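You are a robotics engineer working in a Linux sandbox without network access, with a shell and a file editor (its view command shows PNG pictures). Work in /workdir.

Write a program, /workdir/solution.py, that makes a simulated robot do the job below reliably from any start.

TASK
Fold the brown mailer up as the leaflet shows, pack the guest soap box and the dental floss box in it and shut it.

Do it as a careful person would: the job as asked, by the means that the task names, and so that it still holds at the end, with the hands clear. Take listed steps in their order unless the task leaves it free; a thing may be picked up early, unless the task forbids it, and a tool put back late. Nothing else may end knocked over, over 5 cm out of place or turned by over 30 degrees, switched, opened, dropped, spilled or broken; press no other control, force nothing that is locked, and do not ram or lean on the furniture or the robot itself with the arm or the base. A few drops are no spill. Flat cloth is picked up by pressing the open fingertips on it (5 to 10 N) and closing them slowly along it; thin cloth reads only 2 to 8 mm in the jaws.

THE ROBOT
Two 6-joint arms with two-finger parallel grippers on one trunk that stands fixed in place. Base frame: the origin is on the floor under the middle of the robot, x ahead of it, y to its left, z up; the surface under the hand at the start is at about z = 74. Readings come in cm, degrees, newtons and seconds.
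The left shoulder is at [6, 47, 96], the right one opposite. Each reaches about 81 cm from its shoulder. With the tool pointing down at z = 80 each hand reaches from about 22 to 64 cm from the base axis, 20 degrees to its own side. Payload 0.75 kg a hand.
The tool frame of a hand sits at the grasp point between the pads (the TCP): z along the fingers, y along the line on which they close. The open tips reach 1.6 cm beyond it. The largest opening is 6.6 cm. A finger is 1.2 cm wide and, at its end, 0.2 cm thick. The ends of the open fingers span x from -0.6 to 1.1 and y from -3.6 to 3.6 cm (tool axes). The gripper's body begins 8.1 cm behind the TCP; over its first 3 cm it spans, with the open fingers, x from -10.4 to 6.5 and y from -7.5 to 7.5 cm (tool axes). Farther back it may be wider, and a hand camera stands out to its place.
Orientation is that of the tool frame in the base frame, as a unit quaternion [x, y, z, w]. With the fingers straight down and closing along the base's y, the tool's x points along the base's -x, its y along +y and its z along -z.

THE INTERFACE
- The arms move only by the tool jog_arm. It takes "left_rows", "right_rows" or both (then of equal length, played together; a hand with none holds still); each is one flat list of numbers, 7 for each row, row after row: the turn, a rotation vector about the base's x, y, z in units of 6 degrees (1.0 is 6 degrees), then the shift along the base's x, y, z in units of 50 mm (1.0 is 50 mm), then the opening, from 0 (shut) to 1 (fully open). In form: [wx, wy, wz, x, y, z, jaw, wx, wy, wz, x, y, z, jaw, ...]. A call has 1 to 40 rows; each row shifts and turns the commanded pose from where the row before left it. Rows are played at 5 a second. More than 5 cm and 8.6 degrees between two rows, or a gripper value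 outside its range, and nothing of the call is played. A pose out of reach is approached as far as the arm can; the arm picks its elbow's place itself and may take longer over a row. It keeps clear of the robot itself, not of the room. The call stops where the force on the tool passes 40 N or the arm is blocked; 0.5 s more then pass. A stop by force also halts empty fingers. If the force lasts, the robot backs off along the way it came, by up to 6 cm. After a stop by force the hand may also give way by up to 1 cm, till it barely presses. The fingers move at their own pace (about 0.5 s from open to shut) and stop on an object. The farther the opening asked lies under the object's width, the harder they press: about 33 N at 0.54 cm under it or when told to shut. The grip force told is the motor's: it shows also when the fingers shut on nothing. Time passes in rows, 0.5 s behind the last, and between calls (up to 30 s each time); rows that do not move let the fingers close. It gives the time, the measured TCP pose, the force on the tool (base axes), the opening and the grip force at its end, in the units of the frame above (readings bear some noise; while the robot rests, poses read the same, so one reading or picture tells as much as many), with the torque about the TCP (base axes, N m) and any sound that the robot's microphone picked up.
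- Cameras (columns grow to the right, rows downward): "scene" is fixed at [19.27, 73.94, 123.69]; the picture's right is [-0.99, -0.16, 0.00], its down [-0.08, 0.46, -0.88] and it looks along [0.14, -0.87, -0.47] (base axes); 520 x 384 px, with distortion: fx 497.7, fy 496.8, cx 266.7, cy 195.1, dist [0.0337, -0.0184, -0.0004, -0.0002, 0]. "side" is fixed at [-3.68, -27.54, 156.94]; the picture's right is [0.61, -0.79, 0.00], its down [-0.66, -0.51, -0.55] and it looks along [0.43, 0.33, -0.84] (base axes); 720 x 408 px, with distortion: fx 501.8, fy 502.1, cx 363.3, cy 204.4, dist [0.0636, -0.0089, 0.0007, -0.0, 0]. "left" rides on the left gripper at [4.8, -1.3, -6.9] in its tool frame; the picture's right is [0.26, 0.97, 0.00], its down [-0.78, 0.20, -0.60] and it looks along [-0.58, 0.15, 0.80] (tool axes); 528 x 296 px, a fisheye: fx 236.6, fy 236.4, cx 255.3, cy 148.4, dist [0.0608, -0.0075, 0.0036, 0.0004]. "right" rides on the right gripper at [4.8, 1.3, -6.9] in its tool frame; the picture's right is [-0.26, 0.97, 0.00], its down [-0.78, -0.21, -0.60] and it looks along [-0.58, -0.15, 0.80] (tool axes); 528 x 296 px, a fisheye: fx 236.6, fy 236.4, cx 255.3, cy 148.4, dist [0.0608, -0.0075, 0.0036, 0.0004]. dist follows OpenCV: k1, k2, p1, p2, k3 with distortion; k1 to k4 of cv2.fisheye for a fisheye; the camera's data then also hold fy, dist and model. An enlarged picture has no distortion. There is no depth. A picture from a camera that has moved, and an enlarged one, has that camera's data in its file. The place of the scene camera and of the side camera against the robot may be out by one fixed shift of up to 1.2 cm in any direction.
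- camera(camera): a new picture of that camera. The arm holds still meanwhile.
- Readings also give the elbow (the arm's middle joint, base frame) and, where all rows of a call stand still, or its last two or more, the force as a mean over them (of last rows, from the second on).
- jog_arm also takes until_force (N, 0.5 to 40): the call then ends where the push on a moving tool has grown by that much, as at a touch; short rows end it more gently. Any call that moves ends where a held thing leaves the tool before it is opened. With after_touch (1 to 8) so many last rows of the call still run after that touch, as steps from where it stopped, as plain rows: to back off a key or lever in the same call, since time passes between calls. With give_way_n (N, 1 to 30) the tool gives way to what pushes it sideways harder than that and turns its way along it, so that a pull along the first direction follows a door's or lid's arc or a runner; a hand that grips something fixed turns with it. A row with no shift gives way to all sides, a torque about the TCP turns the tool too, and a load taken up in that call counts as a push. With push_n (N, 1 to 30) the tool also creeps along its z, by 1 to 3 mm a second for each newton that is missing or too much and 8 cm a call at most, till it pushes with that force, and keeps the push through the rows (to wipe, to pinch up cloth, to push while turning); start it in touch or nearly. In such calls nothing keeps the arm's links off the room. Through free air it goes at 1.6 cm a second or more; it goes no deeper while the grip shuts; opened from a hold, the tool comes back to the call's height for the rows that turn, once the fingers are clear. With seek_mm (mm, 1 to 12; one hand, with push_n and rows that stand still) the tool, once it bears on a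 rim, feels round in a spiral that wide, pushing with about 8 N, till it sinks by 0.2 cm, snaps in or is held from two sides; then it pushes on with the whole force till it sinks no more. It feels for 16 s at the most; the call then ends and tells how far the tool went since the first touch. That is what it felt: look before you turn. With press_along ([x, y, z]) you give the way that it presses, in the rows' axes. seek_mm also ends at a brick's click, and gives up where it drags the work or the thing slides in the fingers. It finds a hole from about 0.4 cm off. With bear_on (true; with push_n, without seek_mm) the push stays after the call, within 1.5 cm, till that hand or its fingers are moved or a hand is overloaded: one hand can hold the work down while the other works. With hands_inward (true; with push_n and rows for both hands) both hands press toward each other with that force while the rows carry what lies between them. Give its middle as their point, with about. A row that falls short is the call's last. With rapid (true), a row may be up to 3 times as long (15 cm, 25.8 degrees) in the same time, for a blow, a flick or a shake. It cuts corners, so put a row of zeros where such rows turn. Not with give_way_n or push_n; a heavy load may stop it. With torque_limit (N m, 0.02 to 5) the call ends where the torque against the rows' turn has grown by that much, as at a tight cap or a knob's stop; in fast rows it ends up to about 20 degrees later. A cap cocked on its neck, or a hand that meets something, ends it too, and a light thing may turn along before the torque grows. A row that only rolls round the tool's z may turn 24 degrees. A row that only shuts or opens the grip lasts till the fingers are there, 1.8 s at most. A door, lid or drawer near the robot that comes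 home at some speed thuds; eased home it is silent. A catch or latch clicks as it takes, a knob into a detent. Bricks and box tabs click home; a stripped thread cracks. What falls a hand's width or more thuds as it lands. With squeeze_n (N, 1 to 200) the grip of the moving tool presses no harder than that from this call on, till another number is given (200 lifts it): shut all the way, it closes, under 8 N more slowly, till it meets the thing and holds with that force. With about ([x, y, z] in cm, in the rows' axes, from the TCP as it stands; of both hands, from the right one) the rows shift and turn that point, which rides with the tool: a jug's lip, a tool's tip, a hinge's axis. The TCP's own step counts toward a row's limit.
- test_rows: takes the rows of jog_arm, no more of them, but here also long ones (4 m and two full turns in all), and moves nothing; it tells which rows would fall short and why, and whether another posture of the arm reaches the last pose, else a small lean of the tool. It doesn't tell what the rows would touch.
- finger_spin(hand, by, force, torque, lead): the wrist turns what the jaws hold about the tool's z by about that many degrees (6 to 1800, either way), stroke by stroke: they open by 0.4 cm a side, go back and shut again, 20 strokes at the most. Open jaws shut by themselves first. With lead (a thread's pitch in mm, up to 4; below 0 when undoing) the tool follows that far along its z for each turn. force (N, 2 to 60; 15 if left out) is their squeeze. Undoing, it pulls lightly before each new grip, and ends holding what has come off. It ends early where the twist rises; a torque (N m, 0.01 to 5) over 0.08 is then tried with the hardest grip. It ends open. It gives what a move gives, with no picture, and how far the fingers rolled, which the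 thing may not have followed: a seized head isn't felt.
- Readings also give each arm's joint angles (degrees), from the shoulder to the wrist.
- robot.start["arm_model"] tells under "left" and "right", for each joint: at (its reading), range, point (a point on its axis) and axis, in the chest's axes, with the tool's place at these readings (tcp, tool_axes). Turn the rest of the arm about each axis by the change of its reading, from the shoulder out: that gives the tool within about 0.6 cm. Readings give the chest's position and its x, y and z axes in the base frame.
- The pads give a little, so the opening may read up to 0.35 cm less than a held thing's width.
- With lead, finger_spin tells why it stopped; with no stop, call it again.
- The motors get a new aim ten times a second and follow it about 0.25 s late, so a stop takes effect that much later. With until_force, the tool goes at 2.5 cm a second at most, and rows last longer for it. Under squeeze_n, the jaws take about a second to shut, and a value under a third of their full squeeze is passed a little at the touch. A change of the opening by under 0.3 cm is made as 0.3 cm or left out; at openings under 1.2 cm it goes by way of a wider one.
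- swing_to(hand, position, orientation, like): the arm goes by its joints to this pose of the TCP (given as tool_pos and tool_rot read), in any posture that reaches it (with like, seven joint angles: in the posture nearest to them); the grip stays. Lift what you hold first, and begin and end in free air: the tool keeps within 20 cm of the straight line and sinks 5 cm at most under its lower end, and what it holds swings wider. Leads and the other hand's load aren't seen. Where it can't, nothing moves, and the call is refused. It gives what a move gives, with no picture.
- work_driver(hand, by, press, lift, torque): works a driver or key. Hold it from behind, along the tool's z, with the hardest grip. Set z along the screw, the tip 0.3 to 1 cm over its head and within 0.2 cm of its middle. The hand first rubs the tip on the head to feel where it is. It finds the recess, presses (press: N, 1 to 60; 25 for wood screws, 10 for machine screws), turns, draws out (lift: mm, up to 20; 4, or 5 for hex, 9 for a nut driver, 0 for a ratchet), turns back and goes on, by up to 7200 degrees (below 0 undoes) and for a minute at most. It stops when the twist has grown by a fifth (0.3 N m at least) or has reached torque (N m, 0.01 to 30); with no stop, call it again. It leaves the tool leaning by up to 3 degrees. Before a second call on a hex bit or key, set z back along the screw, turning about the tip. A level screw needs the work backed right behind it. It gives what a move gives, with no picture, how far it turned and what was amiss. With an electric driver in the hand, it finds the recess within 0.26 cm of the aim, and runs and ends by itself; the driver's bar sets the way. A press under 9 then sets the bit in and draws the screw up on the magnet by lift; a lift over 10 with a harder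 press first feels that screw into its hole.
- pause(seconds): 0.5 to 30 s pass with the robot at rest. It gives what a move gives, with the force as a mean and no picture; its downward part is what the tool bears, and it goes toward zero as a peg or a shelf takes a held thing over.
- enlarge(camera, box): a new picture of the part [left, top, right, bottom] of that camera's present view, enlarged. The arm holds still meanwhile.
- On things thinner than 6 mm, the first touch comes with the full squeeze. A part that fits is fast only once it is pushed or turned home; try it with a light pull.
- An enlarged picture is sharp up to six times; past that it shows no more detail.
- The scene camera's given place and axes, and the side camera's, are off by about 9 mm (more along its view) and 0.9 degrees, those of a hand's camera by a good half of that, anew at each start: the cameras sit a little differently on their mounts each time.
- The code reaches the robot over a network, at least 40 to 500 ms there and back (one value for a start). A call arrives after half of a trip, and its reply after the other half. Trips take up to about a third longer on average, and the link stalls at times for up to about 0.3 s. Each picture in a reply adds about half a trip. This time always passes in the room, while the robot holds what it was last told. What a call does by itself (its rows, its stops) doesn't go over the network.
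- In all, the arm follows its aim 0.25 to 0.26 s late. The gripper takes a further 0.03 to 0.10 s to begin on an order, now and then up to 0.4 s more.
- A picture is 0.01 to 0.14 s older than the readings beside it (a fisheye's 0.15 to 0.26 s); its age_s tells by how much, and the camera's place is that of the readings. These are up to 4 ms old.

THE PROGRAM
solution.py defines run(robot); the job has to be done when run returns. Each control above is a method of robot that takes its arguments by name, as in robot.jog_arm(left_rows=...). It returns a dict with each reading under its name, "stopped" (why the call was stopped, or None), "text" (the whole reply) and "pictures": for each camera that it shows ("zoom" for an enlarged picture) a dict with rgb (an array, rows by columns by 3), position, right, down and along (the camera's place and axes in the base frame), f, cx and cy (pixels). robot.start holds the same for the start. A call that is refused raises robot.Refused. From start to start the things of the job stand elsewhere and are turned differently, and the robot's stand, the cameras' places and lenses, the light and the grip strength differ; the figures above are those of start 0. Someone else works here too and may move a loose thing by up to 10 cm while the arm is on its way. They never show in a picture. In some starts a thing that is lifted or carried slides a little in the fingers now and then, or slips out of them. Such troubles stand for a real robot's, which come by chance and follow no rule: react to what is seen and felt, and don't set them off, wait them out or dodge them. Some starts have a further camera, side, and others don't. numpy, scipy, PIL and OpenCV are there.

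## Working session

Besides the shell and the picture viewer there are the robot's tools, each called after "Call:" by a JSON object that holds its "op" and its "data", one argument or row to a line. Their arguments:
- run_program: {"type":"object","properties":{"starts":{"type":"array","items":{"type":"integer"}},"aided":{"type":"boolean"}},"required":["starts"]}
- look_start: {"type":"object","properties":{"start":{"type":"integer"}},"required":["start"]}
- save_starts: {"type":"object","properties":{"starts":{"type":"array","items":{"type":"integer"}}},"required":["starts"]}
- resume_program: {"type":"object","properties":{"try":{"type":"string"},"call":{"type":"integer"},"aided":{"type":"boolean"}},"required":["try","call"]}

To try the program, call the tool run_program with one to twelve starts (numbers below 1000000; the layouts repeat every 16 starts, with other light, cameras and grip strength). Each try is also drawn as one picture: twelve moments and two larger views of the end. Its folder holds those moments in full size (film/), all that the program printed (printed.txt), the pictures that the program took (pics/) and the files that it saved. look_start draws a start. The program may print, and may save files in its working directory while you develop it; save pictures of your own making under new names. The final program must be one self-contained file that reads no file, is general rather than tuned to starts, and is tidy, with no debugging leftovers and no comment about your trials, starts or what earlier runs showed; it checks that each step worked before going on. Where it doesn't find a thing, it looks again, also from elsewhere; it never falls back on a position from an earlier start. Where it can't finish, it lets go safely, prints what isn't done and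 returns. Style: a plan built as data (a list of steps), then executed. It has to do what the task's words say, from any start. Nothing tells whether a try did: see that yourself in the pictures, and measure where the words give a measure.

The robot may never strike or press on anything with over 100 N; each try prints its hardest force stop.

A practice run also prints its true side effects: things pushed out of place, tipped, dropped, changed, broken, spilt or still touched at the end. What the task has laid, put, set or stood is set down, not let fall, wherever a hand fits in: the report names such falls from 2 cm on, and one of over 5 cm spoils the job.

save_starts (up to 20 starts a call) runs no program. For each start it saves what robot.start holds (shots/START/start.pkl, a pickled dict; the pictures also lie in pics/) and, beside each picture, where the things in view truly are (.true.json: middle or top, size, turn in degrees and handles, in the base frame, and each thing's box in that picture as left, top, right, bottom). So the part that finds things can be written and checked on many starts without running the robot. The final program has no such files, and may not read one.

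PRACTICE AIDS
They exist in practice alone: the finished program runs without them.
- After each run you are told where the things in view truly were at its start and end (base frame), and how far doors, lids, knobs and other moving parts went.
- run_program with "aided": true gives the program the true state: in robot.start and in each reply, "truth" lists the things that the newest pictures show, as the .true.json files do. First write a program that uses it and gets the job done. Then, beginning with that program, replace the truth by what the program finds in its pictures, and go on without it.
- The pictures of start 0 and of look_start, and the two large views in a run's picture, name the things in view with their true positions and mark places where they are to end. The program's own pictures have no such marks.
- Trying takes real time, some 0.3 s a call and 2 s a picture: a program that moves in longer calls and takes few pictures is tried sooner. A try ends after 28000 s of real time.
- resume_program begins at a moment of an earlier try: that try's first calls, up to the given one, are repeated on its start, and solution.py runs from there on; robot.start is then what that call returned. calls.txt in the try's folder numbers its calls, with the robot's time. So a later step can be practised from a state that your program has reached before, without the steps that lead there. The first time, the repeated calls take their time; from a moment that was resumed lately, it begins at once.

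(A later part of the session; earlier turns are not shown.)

```bash
cd /workdir && ls && wc -l src/* sim/*.py && cat src/a_model.py
```

```text
exp
pics
runs
shots
sim
solution.py
src
start0
tools
view
  215 src/a_model.py
  274 src/b_motion.py
  263 src/c_vision.py
  248 src/d_steps.py
   59 sim/dev.py
  170 sim/lsim.py
 1229 total
"""Folds a roll-end mailer, packs two small boxes in it and shuts it.

Lengths are in cm. The mailer's frame has its origin on the table under the middle of
the bottom panel, u (first axis) toward the lid, v (second axis) to the left, z up.
"""
import cv2
import numpy as np
from scipy.optimize import least_squares
from scipy.spatial.transform import Rotation

SIDE = {'left': 1, 'right': -1}
OTHER = {'left': 'right', 'right': 'left'}
TABLE = 74.0
UP = np.array([0., 0., 1.])


class Failed(Exception):
    """A step could not be done."""


# ---------------------------------------------------------------- geometry

def vec(*values):
    return np.array(values, float)


def unit(v):
    return np.asarray(v, float) / np.linalg.norm(v)


def sin(degrees):
    return np.sin(np.radians(degrees))


def cos(degrees):
    return np.cos(np.radians(degrees))


def wrap(degrees, period=360):
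    return (degrees + period / 2) % period - period / 2


def turn(axis, degrees):
    """Rotation matrix about a unit axis."""
    x, y, z = axis
    k = np.array([[0, -z, y], [z, 0, -x], [-y, x, 0]], float)
    return np.eye(3) + sin(degrees) * k + (1 - cos(degrees)) * k @ k


def rot_y(degrees):
    c, s = cos(degrees), sin(degrees)
    return np.array([[c, 0, s], [0, 1, 0], [-s, 0, c]])


def rot_z(degrees):
    c, s = cos(degrees), sin(degrees)
    return np.array([[c, -s, 0], [s, c, 0], [0, 0, 1]])


def to_rotvec(matrix):
    return Rotation.from_matrix(matrix).as_rotvec(degrees=True)


def from_rotvec(degrees):
    return Rotation.from_rotvec(degrees, degrees=True).as_matrix()


# ---------------------------------------------------------------- the arm and its hand

UPPER_ARM, ELBOW_BEND, FOREARM, WRIST_TO_TCP = 30.585, 11.23, 30.0, 19.97
LONGEST_REACH = 59.6
JOINT_LOW = vec(-172, -102, 4, -172, -103, -172)
JOINT_HIGH = vec(172, 68, 176, 172, 124, 172)
FULL_OPEN = 6.6
TIP = vec(0.33, 0, 1.6)


def shoulder(hand):
    return vec(6, 47 * SIDE[hand], 96)


def forward(hand, q):
    """TCP position and axes, and each joint's axis and place, at joint angles q."""
    s, base = -SIDE[hand], shoulder(hand)
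    waist = rot_z(s * q[0])
    elbow = base + waist @ rot_y(q[1] + ELBOW_BEND)[:, 2] * UPPER_ARM
    fore = waist @ rot_y(q[1] + q[2])
    wrist = elbow + fore[:, 2] * FOREARM
    rolled = fore @ rot_z(s * q[3])
    tool = rolled @ rot_y(q[4]) @ rot_z(s * q[5])
    axes = np.array([s * UP, waist[:, 1], waist[:, 1], s * fore[:, 2], rolled[:, 1], s * tool[:, 2]])
    return wrist + tool[:, 2] * WRIST_TO_TCP, tool, axes, np.array([base, base, elbow, wrist, wrist, wrist])


def inverse(hand, position, tool):
    """The two sets of joint angles for a TCP pose, and by how much it is out of reach."""
    s = -SIDE[hand]
    d = position - tool[:, 2] * WRIST_TO_TCP - shoulder(hand)
    distance = np.linalg.norm(d)
    reach = min(distance, LONGEST_REACH)
    heading = np.degrees(np.arctan2(d[1], d[0]))
    lean = np.degrees(np.arccos(d[2] / distance))
    upper = lean - np.degrees(np.arccos((UPPER_ARM ** 2 + reach ** 2 - FOREARM ** 2) / (2 * UPPER_ARM * reach)))
    fore = lean + np.degrees(np.arccos((FOREARM ** 2 + reach ** 2 - UPPER_ARM ** 2) / (2 * FOREARM * reach)))
    w = (rot_z(heading) @ rot_y(fore)).T @ tool
    arm = [s * heading, upper - ELBOW_BEND, fore - upper + ELBOW_BEND]
    sets = [np.r_[arm, np.degrees([s * np.arctan2(g * w[1, 2], g * w[0, 2]), g * np.arccos(np.clip(w[2, 2], -1, 1)),
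                                   s * np.arctan2(g * w[2, 1], -g * w[2, 0])])] for g in (1, -1)]
    return sets, distance - reach


def corners(xs, ys, zs):
    return np.array([(x, y, z) for x in xs for y in ys for z in zs], float)


def hand_parts(hand, opening):
    """Convex parts of a hand in its tool frame: two fingers, then the body."""
    w = opening / 2
    finger = np.vstack([corners((-0.2, 0.85), (w, w + 0.17), (1.6,)), corners((-0.9, 1.3), (w,), (-1.0,)),
                        corners((-2.9, 2.7), (w + 0.5, w + 2.9), (-4.8,)),
                        corners((-2.1, 2.1), (w + 0.5, w + 2.9), (-8.0,))])
    lens = -1.4 * SIDE[hand]
    return [finger, finger * (1, -1, 1),
            corners((-2.3, 1.8), (-7.5, 7.5), (-10.4, -8.05)),
            corners((1.8, 6.6), (lens - 1.2, lens + 1.2), (-9.6, -7.1)),
            corners((-12, -3.8), (-2.2, 2.2), (-13.5, -9.8)),
            corners((-4, 3.1), (-2.4, 2.4), (-17, -8.1))]


# ---------------------------------------------------------------- the mailer

CARD = 0.3
HALF_DEPTH, HALF_WIDTH = 5.15, 8.82
EAR_HINGE, WING_HINGE = 8.49, 7.68
WALL, LID, TUCK = 5.8, 9.93, 5.16


def blank_panels():
    """Each panel's parent, hinge and outline as it lies in the flat blank."""
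    def mirrored(half):
        return half + [(u, -v) for u, v in half[::-1]]

    table = [('bottom', None, (0, 0), (1, 0), mirrored([(-5.15, 8.82), (5.15, 8.82)])),
             ('front', 'bottom', (-5.15, 0), (-1, 0), mirrored([(-10.9, 8.49), (-5.15, 8.49)])),
             ('back', 'bottom', (5.15, 0), (1, 0), mirrored([(5.15, 8.49), (10.95, 8.49)])),
             ('lid', 'back', (10.95, 0), (1, 0), mirrored([(10.95, 7.68), (20.88, 7.68)])),
             ('tuck', 'lid', (20.88, 0), (1, 0),
              mirrored([(20.88, 7.24), (23.8, 7.24), (24.93, 6.94), (25.75, 6.1), (26.04, 5.0)]))]
    ear = [(5.47, 8.49), (5.47, 12.8), (5.88, 13.2), (9.17, 13.2), (10.62, 10.8), (10.78, 8.49)]
    wing = [(11.28, 7.68), (11.38, 8.55), (11.72, 9.35), (12.3, 10.18), (13.15, 11.0), (14.2, 11.8),
            (15.45, 12.58), (18.55, 12.58), (20.27, 7.68)]
    outer = [(-5.15, 8.82), (-5.29, 9.4), (-5.29, 14.63), (5.29, 14.63), (5.29, 9.4), (5.15, 8.82)]
    for side, s in SIDE.items():
        for name, parent, outline in [
                ('back ear', 'back', ear), ('front ear', 'front', [(-u, v) for u, v in ear]),
                ('wing', 'lid', wing), ('outer', 'bottom', outer),
                ('top', side + ' outer', [(-4.9, 14.63), (-4.9, 15.31), (4.9, 15.31), (4.9, 14.63)]),
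                ('inner', side + ' top', [(-4.9, 15.31), (-4.57, 20.85), (4.57, 20.85), (4.9, 15.31)])]:
            table.append((f'{side} {name}', parent, (0, s * outline[0][1]), (0, s), [(u, s * v) for u, v in outline]))
    panels = {}
    for name, parent, pivot, outward, outline in table:
        outline = np.array(outline, float)
        if cv2.contourArea(outline.astype(np.float32), oriented=True) < 0:
            outline = outline[::-1]
        panels[name] = dict(parent=parent, pivot=vec(*pivot, CARD / 2), axis=vec(outward[1], -outward[0], 0),
                            outline=outline)
    return panels


PANELS = blank_panels()
CREASES = list(PANELS)[1:]


class Mailer:
    """Where the mailer lies and how far each crease is folded: x, y, heading, then the creases."""

    def __init__(self, x, y, heading):
        self.state = np.r_[x, y, heading, np.zeros(len(CREASES))]

    def __getitem__(self, crease):
        return self.state[3 + CREASES.index(crease)]

    def __setitem__(self, crease, degrees):
        self.state[3 + CREASES.index(crease)] = degrees

    def copy(self):
        twin = Mailer(0, 0, 0)
        twin.state = self.state.copy()
        return twin

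    @property
    def axes(self):
        return rot_z(self.state[2])

    def at(self, u, v, z):
        """A point of the mailer's frame in the base frame."""
        return vec(*self.state[:2], TABLE) + self.axes @ vec(u, v, z)

    def local(self, point):
        return (point - self.at(0, 0, 0)) @ self.axes

    def frames(self):
        """For each panel, the rotation and shift that take its flat points to where they are."""
        frames = {'bottom': (self.axes, self.at(0, 0, 0))}
        for name, degrees in zip(CREASES, self.state[3:]):
            panel = PANELS[name]
            axes, shift = frames[panel['parent']]
            own = axes @ turn(panel['axis'], degrees)
            frames[name] = (own, shift + (axes - own) @ panel['pivot'])
        return frames

    def point(self, panel, u, v, z=CARD / 2):
        """Where a point of the flat blank is now."""
        axes, shift = self.frames()[panel]
        return axes @ vec(u, v, z) + shift
```

```bash
cd /workdir && cat src/b_motion.py
```

```text
# ---------------------------------------------------------------- moving the arms

SLACK = vec(0.08, 0.73, 0.46, 0.2, 0.2, 0.2)          # degrees a joint trails its command
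GIVE = vec(0.29, 0.21, 0.25, 0.7, 0.4, 1.5)           # degrees a joint gives per N m
ROW_SHIFT, ROW_TURN = 4.95, 8.5


class Bumped(Failed):
    """A move was stopped by force."""


class Aim:
    """A pose for a hand: where a fingertip (finger +1 or -1) or the point between both (0) is to be.

    force is what the hand is to exert there, pace the cm per row on the way, rows the least rows."""

    def __init__(self, point, axes, opening, finger=0, force=(0, 0, 0), pace=1.5, rows=1):
        self.point, self.axes, self.opening, self.finger = vec(*point), axes, opening, finger
        self.force, self.pace, self.rows = vec(*force), pace, rows

    def tcp(self):
        return self.point - self.axes @ (TIP + (0, self.finger * self.opening / 2, 0))

    def but(self, **changes):
        return Aim(**{**vars(self), **changes})

    def moved(self, shift, **changes):
        return self.but(point=self.point + shift, **changes)

    def backed(self, distance, **changes):
        """The same pose, drawn back along the fingers."""
        return self.moved(-distance * self.axes[:, 2], **{'force': (0, 0, 0), **changes})

    def by_finger(self, finger):
        return self.moved(self.axes[:, 1] * (finger - self.finger) * self.opening / 2, finger=finger)

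    def rows_to(self, goal):
        start = self.by_finger(goal.finger)
        angle = np.linalg.norm(to_rotvec(goal.axes @ self.axes.T))
        return int(np.ceil(max(np.linalg.norm(goal.point - start.point) / goal.pace, angle / 6.5, goal.rows) - 1e-6))

    def toward(self, goal, part):
        start = self.by_finger(goal.finger)
        return goal.but(axes=from_rotvec(part * to_rotvec(goal.axes @ self.axes.T)) @ self.axes,
                        **{key: (1 - part) * getattr(start, key) + part * getattr(goal, key)
                           for key in ('point', 'opening', 'force')})


def hand_balls(hand, opening):
    """Balls (x, y, z, radius) in the tool frame that cover a hand and its wrist."""
    w = opening / 2
    balls = [(5.4, -1.4 * SIDE[hand], -8.3, 1.8), (-9.8, 0, -11.6, 3.3), (-6, 0, -11.6, 3.3),
             (-0.5, 0, -12, 4.3), (-0.5, 0, -16, 4.3), (0, 0, -20, 4.3)]
    for s in (1, -1):
        balls += [(0.3, s * (w + 0.2), 1.0, 0.8), (0.2, s * (w + 0.6), -0.8, 1.6), (0, s * (w + 1.2), -3.2, 2.5),
                  (0, s * (w + 1.7), -6, 3.0), (-0.2, s * 3.0, -9.2, 2.5), (-0.2, s * 6.0, -9.2, 2.5)]
    return np.array(balls)


class Arm:
    """Turns true poses into rows, allowing for the joints' offsets, slack, sag and give."""

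    def __init__(self, hand, reply):
        self.hand = hand
        self.offsets = np.zeros(6)
        self.trim = np.zeros(6)
        self.sense = np.zeros(6)
        self.read(reply)
        self.forget_command()

    def read(self, reply):
        hand = self.hand
        self.tcp = np.array(reply[hand + '_tool_pos'])
        self.tool = Rotation.from_quat(reply[hand + '_tool_rot']).as_matrix()
        self.force = np.array(reply[hand + '_wrist_force'])
        self.width = reply[hand + '_grip_width']
        q = np.delete(reply[hand + '_joint angles'], 2)
        position, tool, axes, places = forward(hand, q)
        slopes = np.vstack([np.radians(np.cross(axes, position - places)).T * 8, axes.T * 0.8, np.eye(6)])
        misfit = np.r_[(self.tcp - position) * 8, to_rotvec(self.tool @ tool.T) * 0.8, np.zeros(6)]
        self.reading = q + np.linalg.lstsq(slopes, misfit, rcond=None)[0]

    @property
    def joints(self):
        return self.reading + self.offsets

    def pose(self, finger=0):
        """Where the hand truly is."""
        position, tool = forward(self.hand, self.joints)[:2]
        return Aim(position + tool @ TIP, tool, self.width).by_finger(finger)

    def forget_command(self):
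        """Takes the arm to be commanded to where it stands."""
        self.aim, self.wanted, self.goal = self.pose(), self.joints, self.reading
        self.trim, self.sense = np.zeros(6), np.zeros(6)
        self.command = forward(self.hand, self.reading - self.sag(self.reading))[:2]

    def correct(self, offsets):
        """Takes new joint offsets, without moving."""
        self.wanted = self.wanted + offsets - self.offsets
        self.offsets = offsets
        position, tool = forward(self.hand, self.wanted)[:2]
        self.aim = Aim(position + tool @ TIP, tool, self.aim.opening)

    def sag(self, q):
        _, tool, _, places = forward(self.hand, q)
        elbow, wrist = places[2:4] - places[0]
        moment = (0.82 * elbow + 1.25 * wrist + 7.2 * tool[:, 2])[:2] @ unit(wrist[:2]) * 0.0981
        return vec(0, 0.195 * moment, 0, 0, 0, 0)

    def solve(self, aim, like):
        """The joint angles for a pose that lie nearest to like, and how far they are from possible."""
        sets, short = inverse(self.hand, aim.tcp(), aim.axes)
        q = min((like + wrap(q - like) for q in sets), key=lambda q: np.abs(q - like).sum())
        return q, short + np.abs(q - np.clip(q, JOINT_LOW, JOINT_HIGH)).max() / 10

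    def posture(self, aims):
        """The joint angles at the first pose from which all the others can be reached in one go."""
        best = None
        for first in inverse(self.hand, aims[0].tcp(), aims[0].axes)[0]:
            q, worst = self.solve(aims[0], first)
            for before, after in zip(aims, aims[1:]):
                for part in (0.33, 0.67, 1):
                    q, excess = self.solve(before.toward(after, part), q)
                    worst = max(worst, excess)
            cost = 1000 * worst + np.abs(first - self.wanted).max() + 120 * (first[4] * self.wanted[4] < 0)
            if best is None or cost < best[0]:
                best = (cost, first, worst)
        return best[1:]

    def row(self, q, opening, force):
        """The row that brings the true joint angles to q, pressing with force."""
        position, tool, axes, places = forward(self.hand, q)
        torque = np.cross(axes, position + tool @ TIP - places) @ force / 100
        goal = q - self.offsets + self.trim + GIVE * torque
        self.sense = np.clip(self.sense + (goal - self.goal) / 0.08, -1, 1)
        self.wanted, self.goal = q, goal
        position, tool = forward(self.hand, goal + SLACK * self.sense - self.sag(q))[:2]
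        shift, spin = position - self.command[0], to_rotvec(tool @ self.command[1].T)
        part = 1 / max(1, np.linalg.norm(shift) / ROW_SHIFT, np.linalg.norm(spin) / ROW_TURN)
        self.behind = part < 1
        self.command = (self.command[0] + part * shift, from_rotvec(part * spin) @ self.command[1])
        return [*(part * spin / 6), *(part * shift / 5), np.clip(opening / FULL_OPEN, 0, 1)]

    def balls(self, q, opening):
        position, tool, _, places = forward(self.hand, q)
        balls = hand_balls(self.hand, opening)
        balls[:, :3] = balls[:, :3] @ tool.T + position
        return np.vstack([balls, [(*(places[3] + part * (places[2] - places[3])), 4) for part in (0.2, 0.4, 0.6)]])


def clearance(balls, others):
    """The least gap between some balls and other balls, the table and the robot's own deck."""
    gaps = np.linalg.norm(balls[:, None, :3] - others[None, :, :3], axis=2) - others[:, 3]
    deck = np.hypot(np.maximum(balls[:, 0] - 17.5, 0), np.maximum(balls[:, 2] - 84.5, 0))
    return (np.minimum.reduce([gaps.min(1), deck, balls[:, 2] - TABLE]) - balls[:, 3]).min()


class Arms:
    """Both arms: straight strokes through poses, and free travel that keeps clear of things."""

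    def __init__(self, robot):
        self.robot = robot
        self.arms = {hand: Arm(hand, robot.start) for hand in SIDE}
        self.heard = ''

    def __getitem__(self, hand):
        return self.arms[hand]

    def take(self, reply):
        self.heard += reply['text']
        for arm in self.arms.values():
            arm.read(reply)

    def wait(self, seconds):
        self.take(self.robot.pause(seconds=seconds))

    def anchor(self, hand):
        """Rows only add to the commanded pose; this sets it outright, where the hand is."""
        arm = self[hand]
        arm.forget_command()
        self.take(self.robot.swing_to(hand=hand, position=arm.command[0].tolist(),
                                      orientation=Rotation.from_matrix(arm.command[1]).as_quat().tolist(),
                                      like=np.insert(arm.reading, 2, 0).tolist()))

    def play(self, tracks, **options):
        """Plays, for each hand, a list of (joint angles, opening, force)."""
        rows = {hand: [] for hand in tracks}
        count = 0
        while count < max(map(len, tracks.values())) or any(self[hand].behind for hand in tracks):
            for hand, track in tracks.items():
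                rows[hand] += map(float, self[hand].row(*track[min(count, len(track) - 1)]))
            count += 1
        for first in range(0, count, 40):
            reply = self.robot.jog_arm(**{hand + '_rows': rows[hand][7 * first:7 * first + 280] for hand in rows},
                                       **options)
            self.take(reply)
            if reply['stopped']:
                for arm in self.arms.values():
                    arm.forget_command()
                raise Bumped(reply['stopped'])

    def stroke(self, paths, **options):
        """Moves hands in straight lines through their poses, keeping in step pose by pose."""
        tracks = {hand: [] for hand in paths}
        for index in range(max(map(len, paths.values()))):
            goals = {hand: path[min(index, len(path) - 1)] for hand, path in paths.items()}
            count = max(self[hand].aim.rows_to(goals[hand]) for hand, path in paths.items() if index < len(path))
            for hand, goal in goals.items():
                arm, track = self[hand], tracks[hand]
                for k in range(count):
                    aim = arm.aim.toward(goal, (k + 1) / count)
                    track.append((arm.solve(aim, track[-1][0] if track else arm.wanted)[0], aim.opening, aim.force))
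                arm.aim = goal
        self.play(tracks, **options)

    def settle(self, *hands, within=0.17):
        """Trims hands in free air till they read where they are meant to be."""
        for _ in range(2):
            off = [hand for hand in hands
                   if np.linalg.norm(self[hand].pose(self[hand].aim.finger).point - self[hand].aim.point) > within]
            if not off:
                break
            for hand in off:
                error = self[hand].wanted - self[hand].joints
                self[hand].trim += np.clip(error, -1, 1) * (np.abs(error) > (0.06, 0.06, 0.1, 0.25, 0.15, 0.4))
            self.stroke({hand: [self[hand].aim.but(rows=1)] for hand in off})

    def route(self, hand, goal, opening, obstacles):
        """A joint path from where the hand is to the joint angles goal, bowed as far as it needs to keep clear."""
        arm = self[hand]
        start = arm.wanted
        ends = [forward(hand, q)[3][3] for q in (start, goal)]
        widest = max(opening, arm.aim.opening)
        need = min(2.0, *(clearance(arm.balls(q, widest), obstacles) - 0.3 for q in (start, goal)))

        def joints_at(part, bow):
            wrist = ends[0] + part * (ends[1] - ends[0]) + bow * min(1, 1.6 * sin(180 * part))
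            late = np.clip((part - 0.15) / 0.7, 0, 1) if bow.any() else part
            return np.r_[inverse(hand, wrist + WRIST_TO_TCP * UP, np.eye(3))[0][0][:3],
                         (start + late * (goal - start))[3:]]

        best = None
        for back, out, up in [(0, 0, 0), (0, 0, 4), (0, 4, 4), (0, 0, 9), (0, 8, 8), (4, 4, 14), (0, 14, 14),
                              (6, 10, 22), (0, 20, 24)]:
            bow = vec(-back, SIDE[hand] * out, up)
            gap = min(clearance(arm.balls(joints_at(part, bow), widest), obstacles) for part in np.linspace(0, 1, 25))
            if best is None or gap > best[0]:
                best = (gap, bow)
            if gap >= need:
                break
        parts = np.linspace(0, 1, 41)
        path = [joints_at(part, best[1]) for part in parts]
        poses = [forward(hand, q)[:2] for q in path]
        effort = np.cumsum([0] + [max(np.linalg.norm(b[0] - a[0]) / 4, np.linalg.norm(to_rotvec(b[1] @ a[1].T)) / 7.8,
                                      np.abs(q - p).max() / 12, 1e-6)
                                  for a, b, p, q in zip(poses, poses[1:], path, path[1:])])
        steps = np.linspace(0, effort[-1], int(effort[-1]) + 2)[1:]
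        return [joints_at(part, best[1]) for part in np.interp(steps, effort, parts)]

    def travel(self, paths, obstacles):
        """Takes hands through free air to the first pose of their paths."""
        goals = {hand: self[hand].posture(path)[0] for hand, path in paths.items()}
        tracks = {}
        for hand, path in paths.items():
            other = self[OTHER[hand]]
            near = np.vstack([obstacles, other.balls(goals.get(other.hand, other.wanted), other.aim.opening)])
            tracks[hand] = [(q, path[0].opening, np.zeros(3))
                            for q in self.route(hand, goals[hand], path[0].opening, near)]
            self[hand].aim = path[0]
            self[hand].trim = np.zeros(6)
        self.play(tracks)
```

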